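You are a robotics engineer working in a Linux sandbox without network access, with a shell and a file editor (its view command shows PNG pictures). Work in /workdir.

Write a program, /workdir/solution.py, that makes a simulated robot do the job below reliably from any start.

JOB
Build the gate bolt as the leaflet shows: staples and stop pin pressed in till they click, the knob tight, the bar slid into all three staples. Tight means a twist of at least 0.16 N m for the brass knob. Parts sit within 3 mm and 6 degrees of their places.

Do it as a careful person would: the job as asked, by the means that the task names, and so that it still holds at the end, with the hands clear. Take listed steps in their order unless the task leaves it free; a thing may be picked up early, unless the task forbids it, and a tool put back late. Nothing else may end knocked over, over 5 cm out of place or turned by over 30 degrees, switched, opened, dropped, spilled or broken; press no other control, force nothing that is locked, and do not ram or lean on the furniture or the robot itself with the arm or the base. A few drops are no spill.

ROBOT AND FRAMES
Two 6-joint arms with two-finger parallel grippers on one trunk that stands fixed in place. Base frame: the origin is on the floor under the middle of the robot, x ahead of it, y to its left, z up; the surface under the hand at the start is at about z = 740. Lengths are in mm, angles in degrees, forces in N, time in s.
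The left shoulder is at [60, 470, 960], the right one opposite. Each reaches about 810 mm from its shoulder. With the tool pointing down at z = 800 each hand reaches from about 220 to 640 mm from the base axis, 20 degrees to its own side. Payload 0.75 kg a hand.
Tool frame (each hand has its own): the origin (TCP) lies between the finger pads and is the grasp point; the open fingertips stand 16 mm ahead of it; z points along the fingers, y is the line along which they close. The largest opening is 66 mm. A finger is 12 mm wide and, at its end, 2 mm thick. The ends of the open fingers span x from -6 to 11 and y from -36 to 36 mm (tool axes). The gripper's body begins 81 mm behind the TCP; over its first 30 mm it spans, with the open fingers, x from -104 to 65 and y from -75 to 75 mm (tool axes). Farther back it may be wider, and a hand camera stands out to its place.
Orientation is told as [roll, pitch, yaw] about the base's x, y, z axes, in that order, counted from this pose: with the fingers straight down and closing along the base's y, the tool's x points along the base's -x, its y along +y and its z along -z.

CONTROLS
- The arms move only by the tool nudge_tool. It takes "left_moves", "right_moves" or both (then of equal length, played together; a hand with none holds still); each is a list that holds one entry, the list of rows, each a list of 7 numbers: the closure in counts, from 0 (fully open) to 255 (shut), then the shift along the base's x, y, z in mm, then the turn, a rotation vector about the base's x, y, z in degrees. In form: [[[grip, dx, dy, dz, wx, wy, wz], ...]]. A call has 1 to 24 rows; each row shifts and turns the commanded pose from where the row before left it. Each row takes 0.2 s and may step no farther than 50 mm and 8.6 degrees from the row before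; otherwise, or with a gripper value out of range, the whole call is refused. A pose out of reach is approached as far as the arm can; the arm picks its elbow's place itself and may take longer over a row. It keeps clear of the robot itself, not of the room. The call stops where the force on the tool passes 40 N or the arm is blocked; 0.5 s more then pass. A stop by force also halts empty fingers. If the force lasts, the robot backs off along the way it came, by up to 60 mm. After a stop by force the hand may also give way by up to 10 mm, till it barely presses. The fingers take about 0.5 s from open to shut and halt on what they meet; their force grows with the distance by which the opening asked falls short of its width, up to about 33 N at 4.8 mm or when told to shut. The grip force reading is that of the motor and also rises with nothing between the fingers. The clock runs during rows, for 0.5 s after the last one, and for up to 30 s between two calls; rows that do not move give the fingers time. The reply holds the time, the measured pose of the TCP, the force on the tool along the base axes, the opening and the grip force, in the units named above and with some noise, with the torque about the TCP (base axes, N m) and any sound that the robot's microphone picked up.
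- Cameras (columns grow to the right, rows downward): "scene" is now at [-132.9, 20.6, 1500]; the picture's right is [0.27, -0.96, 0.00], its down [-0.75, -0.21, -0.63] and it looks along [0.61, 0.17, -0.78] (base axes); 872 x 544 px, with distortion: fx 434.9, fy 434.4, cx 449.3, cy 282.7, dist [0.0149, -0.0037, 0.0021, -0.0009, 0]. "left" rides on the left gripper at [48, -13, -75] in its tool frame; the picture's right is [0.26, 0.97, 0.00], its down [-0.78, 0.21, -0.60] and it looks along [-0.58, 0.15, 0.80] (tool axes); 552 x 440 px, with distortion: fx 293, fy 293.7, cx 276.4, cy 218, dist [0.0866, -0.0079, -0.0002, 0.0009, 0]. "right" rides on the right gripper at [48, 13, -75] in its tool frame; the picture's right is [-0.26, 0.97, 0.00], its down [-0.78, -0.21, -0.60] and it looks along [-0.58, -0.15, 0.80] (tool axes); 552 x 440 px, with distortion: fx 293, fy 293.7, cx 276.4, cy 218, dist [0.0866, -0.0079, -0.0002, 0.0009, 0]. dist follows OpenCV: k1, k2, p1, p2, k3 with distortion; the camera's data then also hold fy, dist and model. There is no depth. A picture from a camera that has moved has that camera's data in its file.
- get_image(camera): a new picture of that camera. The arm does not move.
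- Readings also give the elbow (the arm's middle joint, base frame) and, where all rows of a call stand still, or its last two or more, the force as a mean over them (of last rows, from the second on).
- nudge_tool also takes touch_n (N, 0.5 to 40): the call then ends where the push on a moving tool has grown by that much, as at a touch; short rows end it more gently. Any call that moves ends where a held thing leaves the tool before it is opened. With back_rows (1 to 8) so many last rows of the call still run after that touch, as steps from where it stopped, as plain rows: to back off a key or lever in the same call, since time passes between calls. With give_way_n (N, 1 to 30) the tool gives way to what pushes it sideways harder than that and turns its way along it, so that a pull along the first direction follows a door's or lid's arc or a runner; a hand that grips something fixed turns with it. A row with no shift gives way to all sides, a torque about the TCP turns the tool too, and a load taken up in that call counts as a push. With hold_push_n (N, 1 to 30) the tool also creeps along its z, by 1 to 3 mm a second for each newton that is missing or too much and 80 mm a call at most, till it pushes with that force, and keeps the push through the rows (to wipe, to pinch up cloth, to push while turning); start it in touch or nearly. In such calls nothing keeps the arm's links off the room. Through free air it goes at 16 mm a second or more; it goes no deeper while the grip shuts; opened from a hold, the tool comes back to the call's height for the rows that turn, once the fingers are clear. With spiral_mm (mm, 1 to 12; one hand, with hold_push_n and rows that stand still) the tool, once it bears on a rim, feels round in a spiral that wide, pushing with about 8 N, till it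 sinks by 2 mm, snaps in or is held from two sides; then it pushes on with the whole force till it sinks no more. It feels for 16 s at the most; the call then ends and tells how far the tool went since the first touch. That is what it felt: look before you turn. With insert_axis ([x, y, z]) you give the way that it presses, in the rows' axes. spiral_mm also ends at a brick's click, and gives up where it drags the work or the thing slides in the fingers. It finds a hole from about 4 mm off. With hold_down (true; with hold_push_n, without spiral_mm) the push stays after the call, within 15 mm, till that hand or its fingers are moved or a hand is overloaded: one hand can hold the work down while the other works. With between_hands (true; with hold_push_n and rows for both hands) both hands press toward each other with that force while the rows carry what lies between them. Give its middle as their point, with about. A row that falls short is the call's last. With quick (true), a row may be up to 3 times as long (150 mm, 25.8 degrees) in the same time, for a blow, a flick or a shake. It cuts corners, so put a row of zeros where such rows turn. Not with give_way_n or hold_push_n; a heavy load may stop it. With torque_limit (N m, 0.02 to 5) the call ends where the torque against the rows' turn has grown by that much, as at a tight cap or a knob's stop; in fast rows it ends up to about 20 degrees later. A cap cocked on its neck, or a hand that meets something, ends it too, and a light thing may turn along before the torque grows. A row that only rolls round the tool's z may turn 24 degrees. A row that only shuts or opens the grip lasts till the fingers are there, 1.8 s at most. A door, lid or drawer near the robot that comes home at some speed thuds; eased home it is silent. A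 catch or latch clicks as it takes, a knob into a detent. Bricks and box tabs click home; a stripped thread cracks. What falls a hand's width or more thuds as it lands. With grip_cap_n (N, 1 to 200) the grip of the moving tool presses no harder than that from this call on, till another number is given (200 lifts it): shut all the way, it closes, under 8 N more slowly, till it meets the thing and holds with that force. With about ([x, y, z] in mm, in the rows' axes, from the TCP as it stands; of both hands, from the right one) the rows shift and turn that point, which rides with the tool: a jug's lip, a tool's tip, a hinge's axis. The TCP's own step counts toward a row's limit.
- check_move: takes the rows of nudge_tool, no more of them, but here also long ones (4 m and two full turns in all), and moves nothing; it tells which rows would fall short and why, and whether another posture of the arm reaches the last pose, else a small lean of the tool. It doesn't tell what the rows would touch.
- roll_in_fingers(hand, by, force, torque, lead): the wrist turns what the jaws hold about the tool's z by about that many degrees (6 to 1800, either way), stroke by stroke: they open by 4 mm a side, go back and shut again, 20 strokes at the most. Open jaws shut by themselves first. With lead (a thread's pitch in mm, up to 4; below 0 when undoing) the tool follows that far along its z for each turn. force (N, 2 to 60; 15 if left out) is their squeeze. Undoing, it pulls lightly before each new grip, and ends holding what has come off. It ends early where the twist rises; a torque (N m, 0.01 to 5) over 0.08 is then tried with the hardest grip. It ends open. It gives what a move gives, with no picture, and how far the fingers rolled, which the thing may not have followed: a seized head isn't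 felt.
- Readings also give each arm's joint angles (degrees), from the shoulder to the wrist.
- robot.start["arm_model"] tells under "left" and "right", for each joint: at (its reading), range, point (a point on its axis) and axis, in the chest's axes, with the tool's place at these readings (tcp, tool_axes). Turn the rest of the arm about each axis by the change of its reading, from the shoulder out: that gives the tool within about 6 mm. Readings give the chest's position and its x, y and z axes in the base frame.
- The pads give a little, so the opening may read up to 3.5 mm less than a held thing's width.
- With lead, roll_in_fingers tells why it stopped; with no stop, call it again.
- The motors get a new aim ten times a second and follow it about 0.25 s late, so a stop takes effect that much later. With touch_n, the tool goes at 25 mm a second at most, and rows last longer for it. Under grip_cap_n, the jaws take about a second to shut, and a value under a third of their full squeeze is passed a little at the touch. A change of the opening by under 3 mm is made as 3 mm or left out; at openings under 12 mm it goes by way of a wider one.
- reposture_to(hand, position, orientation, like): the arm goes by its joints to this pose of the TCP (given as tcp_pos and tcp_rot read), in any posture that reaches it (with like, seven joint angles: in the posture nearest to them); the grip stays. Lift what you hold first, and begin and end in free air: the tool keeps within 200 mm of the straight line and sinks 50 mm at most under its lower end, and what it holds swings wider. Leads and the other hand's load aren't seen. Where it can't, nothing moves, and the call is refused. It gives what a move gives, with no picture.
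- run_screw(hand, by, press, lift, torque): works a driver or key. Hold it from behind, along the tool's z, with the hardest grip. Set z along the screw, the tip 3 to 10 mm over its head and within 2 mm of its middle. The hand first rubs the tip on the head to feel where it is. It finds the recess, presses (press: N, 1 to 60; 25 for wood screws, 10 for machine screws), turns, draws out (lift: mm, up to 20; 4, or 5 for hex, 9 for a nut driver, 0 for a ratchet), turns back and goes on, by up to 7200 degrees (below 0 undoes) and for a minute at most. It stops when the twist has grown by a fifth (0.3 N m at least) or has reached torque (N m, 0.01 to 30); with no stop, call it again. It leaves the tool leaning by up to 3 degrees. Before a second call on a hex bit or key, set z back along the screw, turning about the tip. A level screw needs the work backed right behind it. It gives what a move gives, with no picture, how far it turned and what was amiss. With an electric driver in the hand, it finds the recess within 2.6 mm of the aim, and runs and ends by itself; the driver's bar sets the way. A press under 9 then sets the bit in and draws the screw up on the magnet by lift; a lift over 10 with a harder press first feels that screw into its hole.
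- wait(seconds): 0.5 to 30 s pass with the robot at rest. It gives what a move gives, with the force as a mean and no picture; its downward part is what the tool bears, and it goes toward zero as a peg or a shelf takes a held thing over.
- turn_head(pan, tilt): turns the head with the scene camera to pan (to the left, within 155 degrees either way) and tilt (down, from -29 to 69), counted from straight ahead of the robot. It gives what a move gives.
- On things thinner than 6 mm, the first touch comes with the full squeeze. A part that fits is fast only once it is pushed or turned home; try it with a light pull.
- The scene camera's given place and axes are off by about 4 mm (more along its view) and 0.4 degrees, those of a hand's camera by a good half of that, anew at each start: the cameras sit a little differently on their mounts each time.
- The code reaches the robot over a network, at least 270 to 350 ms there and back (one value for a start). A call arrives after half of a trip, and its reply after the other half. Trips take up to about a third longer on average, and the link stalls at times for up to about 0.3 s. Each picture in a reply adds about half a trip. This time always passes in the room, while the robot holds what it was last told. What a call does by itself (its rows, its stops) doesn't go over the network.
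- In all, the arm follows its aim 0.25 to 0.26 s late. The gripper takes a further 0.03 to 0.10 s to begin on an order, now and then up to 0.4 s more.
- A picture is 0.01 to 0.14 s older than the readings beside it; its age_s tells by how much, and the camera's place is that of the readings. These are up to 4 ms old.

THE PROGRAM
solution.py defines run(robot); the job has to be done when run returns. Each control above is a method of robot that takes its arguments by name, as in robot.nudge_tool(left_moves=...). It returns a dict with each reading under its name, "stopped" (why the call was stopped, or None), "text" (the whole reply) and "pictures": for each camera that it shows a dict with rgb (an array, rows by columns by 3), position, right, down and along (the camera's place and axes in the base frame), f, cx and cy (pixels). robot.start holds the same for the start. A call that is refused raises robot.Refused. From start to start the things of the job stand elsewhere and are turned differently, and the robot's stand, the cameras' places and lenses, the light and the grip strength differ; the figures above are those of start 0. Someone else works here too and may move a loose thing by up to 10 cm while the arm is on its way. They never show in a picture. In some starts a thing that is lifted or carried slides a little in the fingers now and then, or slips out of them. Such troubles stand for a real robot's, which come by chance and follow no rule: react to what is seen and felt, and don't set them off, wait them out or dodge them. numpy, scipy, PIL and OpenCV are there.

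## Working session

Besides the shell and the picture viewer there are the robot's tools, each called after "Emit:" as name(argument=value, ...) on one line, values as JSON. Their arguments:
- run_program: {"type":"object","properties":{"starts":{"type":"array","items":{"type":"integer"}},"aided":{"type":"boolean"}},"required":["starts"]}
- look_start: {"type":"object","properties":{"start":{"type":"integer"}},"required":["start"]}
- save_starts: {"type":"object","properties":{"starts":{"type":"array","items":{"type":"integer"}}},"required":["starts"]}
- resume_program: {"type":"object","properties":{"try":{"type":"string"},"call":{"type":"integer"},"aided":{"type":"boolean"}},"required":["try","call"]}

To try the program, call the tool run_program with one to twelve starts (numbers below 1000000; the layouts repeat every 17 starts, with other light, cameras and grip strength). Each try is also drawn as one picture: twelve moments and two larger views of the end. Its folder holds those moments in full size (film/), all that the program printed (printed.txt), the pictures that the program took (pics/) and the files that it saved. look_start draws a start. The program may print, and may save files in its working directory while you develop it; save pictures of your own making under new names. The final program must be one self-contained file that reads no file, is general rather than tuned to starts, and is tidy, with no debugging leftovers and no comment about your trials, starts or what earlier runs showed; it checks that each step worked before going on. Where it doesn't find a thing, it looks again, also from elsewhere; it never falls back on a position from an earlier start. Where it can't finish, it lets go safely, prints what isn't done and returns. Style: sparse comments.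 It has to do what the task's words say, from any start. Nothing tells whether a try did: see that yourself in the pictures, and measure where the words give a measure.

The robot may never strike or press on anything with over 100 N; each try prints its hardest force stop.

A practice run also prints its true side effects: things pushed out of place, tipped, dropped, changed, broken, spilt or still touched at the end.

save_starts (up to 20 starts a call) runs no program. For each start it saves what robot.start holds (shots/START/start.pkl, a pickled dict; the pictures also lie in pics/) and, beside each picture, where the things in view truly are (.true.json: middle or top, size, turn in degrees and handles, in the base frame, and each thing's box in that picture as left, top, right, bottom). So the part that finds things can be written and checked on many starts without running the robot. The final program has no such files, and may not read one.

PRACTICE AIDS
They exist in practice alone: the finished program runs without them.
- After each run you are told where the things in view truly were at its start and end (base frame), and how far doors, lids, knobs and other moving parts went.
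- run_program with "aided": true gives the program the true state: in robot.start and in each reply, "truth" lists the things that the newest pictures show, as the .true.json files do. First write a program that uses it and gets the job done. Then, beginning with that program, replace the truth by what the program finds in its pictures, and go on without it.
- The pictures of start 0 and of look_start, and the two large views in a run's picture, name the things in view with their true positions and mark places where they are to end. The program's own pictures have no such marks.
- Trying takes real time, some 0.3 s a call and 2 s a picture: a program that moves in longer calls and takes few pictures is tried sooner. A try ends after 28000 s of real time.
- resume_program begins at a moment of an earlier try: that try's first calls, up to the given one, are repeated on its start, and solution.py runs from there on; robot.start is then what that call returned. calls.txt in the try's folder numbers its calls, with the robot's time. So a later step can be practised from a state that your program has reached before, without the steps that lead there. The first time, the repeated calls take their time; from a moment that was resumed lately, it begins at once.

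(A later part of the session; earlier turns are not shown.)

```bash
cd /workdir && ls && wc -l src/*.py dev.py
```

```text
L
__pycache__
arm1.py
ba.py
crop.py
data
dev.py
kin.py
lib0.py
mont.py
pics
plot.py
runs
shots
smoke.py
solution.py
src
src_c4
src_c5
src_c6
src_old
start0
t1.pkl
t1.py
t2.pkl
t2.py
t3.pkl
t3.py
t4.py
t5.py
t8.pkl
v
vis0.py
vis1.py
   148 src/a_geom.py
    69 src/b_shapes.py
   199 src/c_vision.py
    85 src/d_calib.py
   221 src/e_arm.py
   143 src/f_room.py
   103 src/h_find.py
   244 src/i_survey.py
   194 src/j_job.py
   134 src/k_board.py
   321 src/l_build.py
   197 dev.py
  2058 total
```

```bash
cd /workdir && cat src/a_geom.py src/b_shapes.py
```

```text
import collections
import copy
import functools
import itertools
import math

import cv2
import numpy as np
from numpy.linalg import inv, norm, solve
from scipy.spatial.transform import Rotation

RAD = np.pi / 180
EX, EY, EZ = np.eye(3)
TABLE = 740.0


# Poses are 4x4 matrices; lengths in mm, angles in degrees.

def rot(v):
    return cv2.Rodrigues(np.asarray(v, float) * RAD)[0]


def rotvec(R):
    s = np.array([R[2, 1] - R[1, 2], R[0, 2] - R[2, 0], R[1, 0] - R[0, 1]]) / 2
    c, n = (R[0, 0] + R[1, 1] + R[2, 2] - 1) / 2, norm(s)
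    if c < -0.99:
        return Rotation.from_matrix(R[:3, :3]).as_rotvec() / RAD
    return s * (np.arctan2(n, c) / n if n > 1e-12 else 1) / RAD


def pose(p=(0, 0, 0), r=(0, 0, 0)):
    M = np.eye(4)
    M[:3, :3] = r if np.ndim(r) == 2 else rot(r)
    M[:3, 3] = p
    return M


def turn(x=0, y=0, z=0):
    return pose(r=(x, y, z))


def shift(x=0, y=0, z=0):
    return pose((x, y, z))


def twist(x):
    return pose(x[:3], x[3:])


def untwist(M):
    return np.r_[M[:3, 3], rotvec(M)]


def apply(M, X):
    return np.asarray(X, float) @ M[:3, :3].T + M[:3, 3]


def skew(v):
    return np.array([[0, -v[2], v[1]], [v[2], 0, -v[0]], [-v[1], v[0], 0]])


def adjoint(M):
    A = np.zeros((6, 6))
    A[:3, :3] = A[3:, 3:] = M[:3, :3]
    A[:3, 3:] = skew(M[:3, 3]) @ M[:3, :3] * RAD
    return A


def heading(v):
    return np.arctan2(v[1], v[0]) / RAD


def flat(p):
    """A point or direction on the table as a complex number."""
    return p[0] + 1j * p[1]


def wrap(a, period=360):
    return (a + period / 2) % period - period / 2


def angle(a, b):
    return np.arccos(np.clip(a @ b / norm(a) / norm(b), -1, 1)) / RAD


def gap(A, B):
    return norm(A[:3, 3] - B[:3, 3]), norm(rotvec(A[:3, :3].T @ B[:3, :3]))


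def between(A, B, t):
    return pose(A[:3, 3] + t * (B[:3, 3] - A[:3, 3]), rot(t * rotvec(B[:3, :3] @ A[:3, :3].T)) @ A[:3, :3])


SIDE = {'left': -1, 'right': 1}
DOWN = turn(y=180)
UPPER, FORE, HAND = np.hypot(60, 300), 300.0, 199.7
CRANK = np.arctan2(60, 300) / RAD
FLANGE = pose((HAND, 0, 0), (0, 90, 0))
MOUNT = {'left': twist([47.7, -12.6, -75.25, -31.15, -23.99, 72.42]),
         'right': twist([47.7, 12.6, -75.25, -25.68, -33.36, 100.8])}


def shoulder(hand):
    return np.array([60, -470.0 * SIDE[hand], 960])


def forward(hand, q):
    """The tool's pose, and the point and axis of each joint."""
    s = SIDE[hand]
    M, points, axes = np.eye(4), [], []
    links = (shoulder(hand), (0, 0, 0), (60, 0, 300), (FORE, 0, 0), (0, 0, 0), (0, 0, 0))
    for link, axis, a in zip(links, (s * EZ, EY, EY, s * EX, EY, s * EX), q - np.array([0, 0, 90, 0, 0, 0])):
        M = M @ pose(link, axis * a)
        points.append(M[:3, 3])
        axes.append(M[:3, :3] @ axis)
    return M @ FLANGE, np.array(points), np.array(axes)


def jacobian(hand, q):
    M, points, axes = forward(hand, q)
    return np.c_[np.cross(axes, M[:3, 3] - points) * RAD, axes].T


def inverse(hand, M):
    s = SIDE[hand]
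    (xx, yx, zx, px), (xy, yy, zy, py), (xz, yz, zz, pz) = M[:3].tolist()
    wx, wy, wz = px - HAND * zx - 60, py - HAND * zy + 470 * s, pz - HAND * zz - 960
    d = math.hypot(wx, wy, wz)
    if not 60 < d < UPPER + FORE:
        return None
    waist = math.atan2(wy, wx)
    lift = math.asin(wz / d) + math.acos((UPPER ** 2 + d * d - FORE ** 2) / (2 * UPPER * d))
    elbow = math.pi - math.acos((UPPER ** 2 + FORE ** 2 - d * d) / (2 * UPPER * FORE))
    cw, sw, cp, sp = math.cos(waist), math.sin(waist), math.cos(elbow - lift), math.sin(elbow - lift)
    along = lambda x, y, z: cp * (cw * x + sw * y) - sp * z
    roll = math.atan2(cw * zy - sw * zx, -sp * (cw * zx + sw * zy) - cp * zz)
    return np.array([s * waist, (90 - CRANK) * RAD - lift, elbow + CRANK * RAD, s * roll,
                     math.acos(max(-1, min(1, along(zx, zy, zz)))), s * math.atan2(along(yx, yy, yz), -along(xx, xy, xz))]) / RAD


def joints_at(hand, M, q):
    """The joint angles near q that give the pose M."""
    scale = np.array([1, 1, 1, 3, 3, 3])
    for _ in range(3):
        A, J = forward(hand, q)[0], jacobian(hand, q) * scale[:, None]
        miss = np.r_[M[:3, 3] - A[:3, 3], rotvec(M[:3, :3] @ A[:3, :3].T)] * scale
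        q = q + solve(J.T @ J + 0.01 * np.eye(6), J.T @ miss)
    return q


# A shape is a list of convex pieces: (corner points, material).

def box(x0, x1, y0, y1, z0, z1):
    return np.array(list(itertools.product((x0, x1), (y0, y1), (z0, z1))), float)


def lathe(x, y, profile, n=16):
    a = np.arange(n) * 2 * np.pi / n
    return np.array([[x + r * np.cos(t), y + r * np.sin(t), z] for r, z in profile for t in a])


def placed(shape, M):
    return [(apply(M, X), material) for X, material in shape]


def plate(half, peg_x, leg_xs):
    slab = np.concatenate([lathe(x, y, [(5, 0), (5, 5)]) for x in (5 - half, half - 5) for y in (-22, 22)])
    return ([(slab, 'metal')] + [(lathe(x, y, [(3.35, 5)]), 'hole') for x in (-peg_x, peg_x) for y in (-PEG_Y, PEG_Y)]
            + [(lathe(x, y, [(3.1, 5)]), 'hole') for x in leg_xs for y in (-LEG_Y, LEG_Y)])


BOARD_H = 28.0
PIN_X, STAPLE_X, LEG_Y = -125.0, (-55.0, 35.0, 102.0), 12.6
PEG_X, PEG_Y = (-73.0, 53.0, 85.0, 119.0), 19.0
BOARD = ([(box(-150, 150, -58, 58, -26.8, 0), 'wood'), (lathe(PIN_X, 0, [(3.1, 0)]), 'hole')]
         + [(lathe(x, y, [(2.62, 0)]), 'hole') for x in STAPLE_X for y in (-LEG_Y, LEG_Y)]
         + [(lathe(x, y, [(3, 0), (3, 4.7), (1.3, 8.6)]), 'metal') for x in PEG_X for y in (-PEG_Y, PEG_Y)])
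BACK, KEEPER = plate(75, 63, (-45, 45)), plate(26, 17, (0,))
BAR_X, BORE_X = 20.0, -18.0
BAR = [(np.r_[box(-95, 87, -9, 9, 6, 6), box(95, 95, -5.5, 5.5, 3.2, 3.2)], 'steel'), (lathe(BORE_X, 0, [(3.8, 6)]), 'hole'),
       (box(-95, 87, -9, 9, -6, 6), 'unseen'), (box(87, 95, -5.5, 5.5, -3.2, 3.2), 'unseen')]
FLANKS = {s: (np.r_[box(-95, 87, 9 * s, 9 * s, -6, 6), box(95, 95, 5.5 * s, 5.5 * s, -3.2, 3.2)], 'steel') for s in (1, -1)}
STAPLE = ([(np.r_[box(-7, 7, -16, 16, 13.2, 15.4), box(-7, 7, -12, 12, 18.2, 18.2)], 'metal')]
          + [(box(-7, 7, 10 * s, 16 * s, 0, 13.2), 'metal') for s in (1, -1)]
          + [(lathe(0, y, [(2.33, 0), (2.33, -13.6), (1.2, -16)]), 'metal') for y in (-LEG_Y, LEG_Y)])
KNOB = [(lathe(0, 0, [(3.5, 32.6), (9.2, 30.9), (13.4, 25.9), (13.4, 16.2), (5.6, 10)], 24), 'brass'),
        (lathe(0, 0, [(5.6, 10), (5.6, 5)]), 'brass'), (lathe(0, 0, [(5.6, 5), (7.8, 2.3), (7.8, 0)]), 'brass'),
        (lathe(0, 0, [(2.85, 0), (2.85, -7)]), 'metal')]
PIN = [(lathe(0, 0, [(5, 22), (8, 18.5), (8, 0)]), 'metal'), (lathe(0, 0, [(2.85, 0), (2.85, -9.5), (1.4, -12)]), 'metal')]
REST = ([(box(-108, 108, y - 6, y + 6, 0, 14), 'wood') for y in (-56, -15, 15, 56)]
        + [(box(x - 8, x + 8, -56, 56, 0, 5), 'wood') for x in (-60, 60)])
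RACK = ([(box(-120, 120, -28, 28, 0, 24), 'wood'), (lathe(50, 0, [(3.9, 24)]), 'hole'), (lathe(98, 0, [(5, 24)]), 'hole')]
        + [(lathe(x, y, [(3.55, 24)]), 'hole') for x in (-95, -45, 5) for y in (-LEG_Y, LEG_Y)])

# The gripper, in the tool's frame. TIP lies between the ends of the fingers.
TIP = np.array([3.5, 0, 16.2])
BLADE = np.r_[box(-1.4, 8.4, -0.1, 2, 16.2, 16.2), box(-24.7, -24.7, 6.4, 27.6, -48, -48), box(20, 20, 7.2, 27.6, -42, -42)]
PUSHER = np.array([[-1.4, 0, 16.2], [8.4, 0, 16.2], [-4.1, 0, 8.7], [9.9, 0, 8.7]])
KNUCKLE = np.r_[lathe(17.3, -50.5, [(10.9, 8.2), (10.9, 25.5)])[:, [0, 2, 1]], box(-28, 20, 7, 25.5, -70, -48)]


def fingers(opening, pieces=(BLADE, KNUCKLE)):
    return [(X * [1, s, 1] + [0, s * opening / 2, 0], 'metal') for s in (1, -1) for X in pieces]


def lattice(x0, x1, y0, y1, z0, z1, step=16):
    axes = [np.linspace(a, b, int(np.ceil((b - a) / step)) + 1) for a, b in ((x0, x1), (y0, y1), (z0, z1))]
    X = np.array(list(itertools.product(*axes)))
    return X[((X == X.min(0)) | (X == X.max(0))).any(1)]


BODY = np.concatenate([lattice(-24, 24, -75, 75, -100, -72), lattice(-38, 32, -36, 36, -140, -84, 24), lattice(-34, 34, -34, 34, -240, -150, 34)]
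                      + [lattice(x, x, -27, 27, z, z) for x, z in ((38, -78), (52, -70), (65, -82), (52, -95), (-55, -100),
                                                                   (-70, -92), (-85, -84), (-104, -96), (-104, -112), (-80, -135))])
FINGER = np.concatenate([BLADE[[0, 2, 4, 6]] + (BLADE[[8, 10, 16, 18]] - BLADE[[0, 2, 4, 6]]) * t for t in (0, 0.08, 0.17, 0.3, 0.45, 0.6, 0.8, 1)]
                        + [box(-27, 28, 8, 26, -56, -56)[::2]])
FINGER = np.r_[FINGER, (FINGER[1::4] + FINGER[3::4]) / 2]
```

```bash
cd /workdir && cat src/c_vision.py src/d_calib.py
```

```text
UNMIX = inv(np.array([[-0.14, 0.33], [-0.17, -0.42]]))


class View:
    """A picture, its material maps and its camera. `eye` is the camera's pose in the frame that fits refer to."""

    def __init__(self, picture):
        self.rgb = picture['rgb']
        u, _, vt = np.linalg.svd(np.array([picture['right'], picture['down'], picture['along']], float).T)
        self.told = self.eye = pose(picture['position'], u @ vt)
        self.K = np.array([[picture['f'], 0, picture['cx']], [0, picture.get('fy', picture['f']), picture['cy']], [0, 0, 1]])
        self.dist = np.array(picture.get('dist', np.zeros(5)), float)
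        self.size = self.rgb.shape[:2]
        self.hidden = np.zeros(self.size, np.uint8)
        image = cv2.GaussianBlur(self.rgb.astype(np.float32), (0, 0), 0.8)
        level = image.mean(2)
        dark, dim = np.percentile(level[::3, ::3], (2, 18))
        grey = image[level <= dim][::5]
        self.image = (image / np.median(grey / (grey.mean(1, keepdims=True) + 1e-3), 0)).astype(np.float32)
        log = np.log(np.maximum(self.image - 0.55 * dark, 0.2 * dark + 1))
        red, blue, light = log[..., 0] - log[..., 1], log[..., 2] - log[..., 1], log.mean(2)
        green = np.clip(UNMIX[0, 0] * red + UNMIX[0, 1] * blue, 0, 1.2)
        wood = np.clip(UNMIX[1, 0] * red + UNMIX[1, 1] * blue, 0, 1.2)
        metal = np.clip(1 - green - wood, 0, 1)
        maps = {'green': green, 'wood': np.minimum(wood, 1), 'steel': metal, 'metal': metal - 0.6 * light,
                'hole': 0.4 * metal - 1.2 * light, 'brass': np.clip(-blue - 0.3, 0, 0.6) * 1.6, 'light': light}
        self.maps = {name: m.astype(np.float32) for name, m in maps.items()}

    def seen_from(self, eye):
        view = copy.copy(self)
        view.eye = eye
        return view

    def pixels(self, X):
        x, y = X[..., 0] / X[..., 2], X[..., 1] / X[..., 2]
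        k1, k2, p1, p2, k3 = self.dist
        r = np.minimum(x * x + y * y, 3)
        f = 1 + r * (k1 + r * (k2 + r * k3))
        return np.stack([(x * f + 2 * p1 * x * y + p2 * (r + 2 * x * x)) * self.K[0, 0] + self.K[0, 2],
                         (y * f + 2 * p2 * x * y + p1 * (r + 2 * y * y)) * self.K[1, 1] + self.K[1, 2]], -1)

    def project(self, X):
        return self.pixels(apply(inv(self.eye), X))

    def on_level(self, uv, z):
        n = cv2.undistortPoints(np.array(uv, float).reshape(-1, 1, 2), self.K, self.dist)[:, 0]
        rays = np.c_[n, np.ones(len(n))] @ self.eye[:3, :3].T
        return self.eye[:3, 3] + rays * ((z - self.eye[2, 3]) / rays[:, 2])[:, None]

    def rim(self, X, spacing=3.0):
        """Points along the outline of a convex piece: in the camera's frame, as pixels, and their outward normals."""
        X = apply(inv(self.eye), X)
        front = X[:, 2] >= 12
        if not front.any():
            return None
        if not front.all():
            a, b = X[front][:, None], X[~front][None]
            X = np.r_[X[front], (a + (b - a) * ((a[..., 2] - 12) / (a[..., 2] - b[..., 2]))[..., None]).reshape(-1, 3)]
        flat = X[:, :2] / X[:, 2:]
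        hull = cv2.convexHull(flat.astype(np.float32), returnPoints=False)[:, 0]
        if len(hull) < 3:
            return None
        after = np.r_[hull[1:], hull[0]]
        length = norm(flat[after] - flat[hull], axis=1) * self.K[0, 0] + 1e-9
        ends = np.r_[0, np.cumsum(length)]
        count = int(np.clip(ends[-1] / spacing, 10, 900))
        along = (np.arange(count) + 0.5) * ends[-1] / count
        i = np.searchsorted(ends, along) - 1
        a, b, t = X[hull[i]], X[after[i]], (along - ends[i]) / length[i]
        t = t * a[:, 2] / (t * a[:, 2] + (1 - t) * b[:, 2])
        points = a + (b - a) * t[:, None]
        uv = self.pixels(points)
        tangent = self.pixels(points + 0.002 * (b - a)) - uv
        tangent /= norm(tangent, axis=1, keepdims=True) + 1e-12
        return points, uv, tangent[:, ::-1] * [1, -1]

    def mask(self, shape, grow=0):
        mask = np.zeros(self.size, np.uint8)
        for X, _ in shape:
            rim = self.rim(X, 2.0)
            if rim:
                paint(mask, rim[1])
        return cv2.dilate(mask, np.ones((2 * grow + 1,) * 2, np.uint8)) if grow else mask

    def contrast(self, shape):
        """How much more like steel the picture is within a shape's outline than just around it."""
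        core, ring = cv2.erode(self.mask(shape), np.ones((3, 3))), self.mask(shape, 6) - self.mask(shape, 2)
        inside, around = (cv2.mean(self.maps['steel'], zone & (1 - self.hidden))[0] for zone in (core, ring))
        return inside - around

    def without(self, shape, grow=2):
        view = copy.copy(self)
        view.hidden = self.hidden | self.mask(shape, grow)
        return view

    def outline(self, shape, M):
        """The points of a shape's outline that can show as edges, and the piece that each belongs to."""
        rims = [(k, m, self.rim(apply(M, X), 6.0 if m == 'wood' else 3.0)) for k, (X, m) in enumerate(shape) if m != 'unseen']
        rims = [r for r in rims if r[2]]
        masks = {}
        for _, material, rim in rims:
            paint(masks.setdefault(material, np.zeros(self.size, np.uint8)), rim[1])
        found = [(np.zeros((0, 3)), np.zeros((0, 2)), np.zeros((0, 2)), np.zeros(0, int))]
        for material, mask in masks.items():
            points, uv, normal, piece = map(np.concatenate, zip(*[(*rim, [k] * len(rim[0])) for k, m, rim in rims if m == material]))
            outside = uv + 2 * normal
            bad = covered(mask, outside) | covered(self.hidden, uv) | covered(self.hidden, outside)
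            bad |= norm(points[:, :2], axis=1) > 1.25 * points[:, 2]
            solids = [X for X, m in shape if m not in (material, 'hole')]
            if solids:
                camera = inv(M) @ self.eye
                bad[~bad] = shaded(camera[:3, 3], apply(camera, points[~bad]), solids)
            found.append((points[~bad], uv[~bad], normal[~bad], piece[~bad]))
        return [np.concatenate(column) for column in zip(*found)]

    def edges(self, materials, uv, normal, reach):
        """How far along its normal each outline point finds its edge, and how strong that is."""
        step = 0.5 if reach < 8 else 1.0
        half = int(round(1.5 / step))
        pad = half + int(3 / step)
        along = np.arange(-int(reach / step) - pad, int(reach / step) + pad + 1) * step
        grid = uv[:, None] + normal[:, None] * along[:, None]
        profile = np.zeros(grid.shape[:2], np.float32)
        for material in set(materials):
            profile[materials == material] = sample(self.maps[material], grid[materials == material])
        drop = profile[:, pad - half:-pad - half] - profile[:, pad + half:-pad + half]
        best = np.argmax(np.minimum(drop, 0.5 + 0.2 * drop) * np.exp(-0.5 * (along[pad:-pad] / reach) ** 2), 1)
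        rows = np.arange(len(best))
        strength, best = drop[rows, best], best + pad
        if step == 1:
            return along[best], strength
        colour = sample(self.image, grid)[rows[:, None], best[:, None] + np.arange(-6, 7)]
        change = colour[:, 9:12].mean(1) - colour[:, 1:4].mean(1)
        slope = np.einsum('nkc,nc->nk', colour[:, 2:] - colour[:, :-2], change)
        k = np.argmax(slope[:, 1:-1] * np.exp(-0.5 * (np.arange(-4, 5) / 5) ** 2), 1) + 1
        a, b, c = slope[rows, k - 1], slope[rows, k], slope[rows, k + 1]
        return along[best] + step * (k - 5 + np.clip(0.5 * (a - c) / np.minimum(a - 2 * b + c, -1e-6), -1, 1)), strength


def sample(image, uv):
    uv = uv.astype(np.float32)
    return cv2.remap(image, uv[..., 0], uv[..., 1], cv2.INTER_LINEAR, borderMode=cv2.BORDER_REPLICATE)


def paint(mask, uv, value=1):
    cv2.fillPoly(mask, [np.round(np.clip(uv, -3000, 3000) * 8).astype(np.int32)], value, shift=3)


def covered(mask, uv):
    height, width = mask.shape
    u, v = np.round(uv).astype(int).T
    return (u < 2) | (u > width - 3) | (v < 2) | (v > height - 3) | (mask[v.clip(0, height - 1), u.clip(0, width - 1)] > 0)


def shaded(eye, X, solids):
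    """Which points lie behind or within one of the solids, each taken as a box."""
    lo, hi = np.array([S.min(0) for S in solids]) + 0.2, np.array([S.max(0) for S in solids]) - 0.2
    rate = 1 / (X - eye + 1e-9)[:, None]
    a, b = (lo - eye) * rate, (hi - eye) * rate
    return (np.minimum(a, b).max(2).clip(0) < np.maximum(a, b).min(2).clip(None, 1)).any(1)


def nudged(M, x):
    return pose(M[:3, 3] + x[:3], rot(x[3:]) @ M[:3, :3])


Fit = collections.namedtuple('Fit', 'pose score count weight detail')
WIDE, NEAR, FINE = (30, 20, 12, 7, 5, 3, 2), (12, 7, 5, 3, 2), (5, 3, 2)


def fit(views, shape, guess, spread, reaches=NEAR, start=None):
    """Aligns a shape's outline with the edges in the views. `spread` is the doubt about the guess: shifts, then turns."""
    M = guess if start is None else start
    prior = np.diag(1 / np.square(spread)) if np.ndim(spread) == 1 else inv(spread)
    materials = np.array([material for _, material in shape])
    for reach in reaches:
        rows = []
        for view in views:
            points, uv, normal, piece = view.outline(shape, M)
            if len(points):
                pull = np.stack([((view.pixels(points + 0.01 * e) - uv) * normal).sum(1) * 100 for e in np.eye(3)], 1)
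                pull = pull @ view.eye[:3, :3].T
                lever = apply(view.eye, points) - M[:3, 3]
                rows.append((np.c_[pull, np.cross(lever, pull) * RAD], *view.edges(materials[piece], uv, normal, reach), piece, points))
        if sum(len(row[1]) for row in rows) < 8:
            return Fit(M, 0.0, 0, np.zeros((6, 6)), None)
        J, offset, strength, piece, points = [np.concatenate(column) for column in zip(*rows)]
        trust = np.clip((strength - 0.08) / 0.25, 0, 1)
        moved, x = np.r_[M[:3, 3] - guess[:3, 3], rotvec(M[:3, :3] @ guess[:3, :3].T)], np.zeros(6)
        for scale in np.maximum(reach * np.array([1.5, 1, 0.6, 0.4, 0.4]), 0.8):
            w = trust / (1 + ((offset - J @ x) / scale) ** 2) ** 2 / max(scale, 1.5) ** 2
            weight = (J.T * w) @ J
            x = solve(weight + prior, (J.T * w) @ offset - prior @ moved)
        M = nudged(M, x)
    miss = offset - J @ x
    return Fit(M, float(np.mean(trust * (abs(miss) < 1.2))), len(miss), weight,
               dict(J=J, miss=miss, w=w, piece=piece, points=points, good=trust * (abs(miss) < 1.2)))


ARM_DOUBT = np.array([1.5, 0.6, 0.7, 4, 2, 2.5] + [2, 2, 2.5, 0.3, 0.3, 0.3] + [3, 3, 3, 0.3, 0.3, 0.4])
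HEAD_DOUBT = np.array([4, 4, 8, 0.5, 0.5, 0.5])
ON_TABLE = np.array([60, 60, 0.3, 0.05, 0.05, 20])
SIGHT_NOISE = np.diag([0.35, 0.35, 0.35, 0.08, 0.08, 0.08]) ** 2


class Calibration:
    """Joint zeros, camera mounts and arm bases, estimated together from all sightings of things that lie still."""

    def __init__(self):
        self.where = {'left': slice(0, 18), 'right': slice(18, 36), 'scene': slice(36, 42)}
        self.doubt = np.r_[ARM_DOUBT, ARM_DOUBT, HEAD_DOUBT]
        self.x = np.zeros(42)
        self.cov = np.diag(self.doubt ** 2)
        self.marks, self.sightings = [], []
        self.place_bases()

    def of(self, camera):
        return self.x[self.where[camera]]

    def place_bases(self):
        self.base = {hand: pose(shoulder(hand)) @ twist(self.of(hand)[12:]) @ pose(-shoulder(hand)) for hand in SIDE}
        self.unbase = {hand: inv(M) for hand, M in self.base.items()}

    def mount(self, hand):
        return MOUNT[hand] @ twist(self.of(hand)[6:12])

    def eye(self, camera, state):
        """The camera's true pose for its joint angles or told pose, and how that twists with the calibration."""
        if camera == 'scene':
            E = state @ twist(self.of(camera))
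            return E, adjoint(E)
        M, points, axes = forward(camera, state + self.of(camera)[:6])
        E = self.base[camera] @ M @ self.mount(camera)
        return E, np.c_[np.c_[np.cross(points, axes) * RAD, axes].T, adjoint(E), adjoint(pose(shoulder(camera)))]

    def new_mark(self, M):
        self.marks.append(M)
        self.x = np.r_[self.x, np.zeros(6)]
        self.doubt = np.r_[self.doubt, ON_TABLE]
        self.cov = np.block([[self.cov, np.zeros((len(self.cov), 6))], [np.zeros((6, len(self.cov))), np.diag(ON_TABLE ** 2)]])
        return len(self.marks) - 1

    def mark(self, k):
        return self.marks[k] @ twist(self.x[42 + 6 * k:48 + 6 * k])

    def link(self, camera, state, k):
        E, J = self.eye(camera, state)
        M = self.mark(k)
        row = np.zeros((6, len(self.x)))
        row[:, self.where[camera]] = -adjoint(inv(M)) @ J
        row[:, 42 + 6 * k:48 + 6 * k] = np.eye(6)
        return inv(E) @ M, row

    def expect(self, view, k):
        """The covariance of where mark k appears in this view, as shifts and turns along the room's axes."""
        row = self.link(view.camera, view.state, k)[1]
        A = adjoint(pose(r=self.mark(k)[:3, :3]))
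        return A @ (row @ self.cov @ row.T + SIGHT_NOISE) @ A.T

    def surprise(self, camera, state, k):
        row = self.link(camera, state, k)[1]
        return np.linalg.slogdet(np.eye(6) + solve(SIGHT_NOISE, row @ self.cov @ row.T))[1]

    def add(self, view, k, found):
        A = adjoint(pose(r=found.pose[:3, :3]))
        noise = inv(A.T @ found.weight @ A + 1e-6 * np.eye(6)) + SIGHT_NOISE
        self.sightings.append((view.camera, view.state, k, inv(view.eye) @ found.pose, inv(noise)))
        self.update()

    def update(self):
        for round_ in range(4):
            H = np.diag(1 / self.doubt ** 2)
            g = H @ self.x
            for camera, state, k, seen, weight in self.sightings:
                expected, row = self.link(camera, state, k)
                miss = untwist(inv(seen) @ expected)
                w = weight / (1 + miss @ weight @ miss / 25 if round_ > 1 else 1)
                H += row.T @ w @ row
                g += row.T @ w @ miss
            self.cov = inv(H)
            self.x = self.x - self.cov @ g
            self.place_bases()
```

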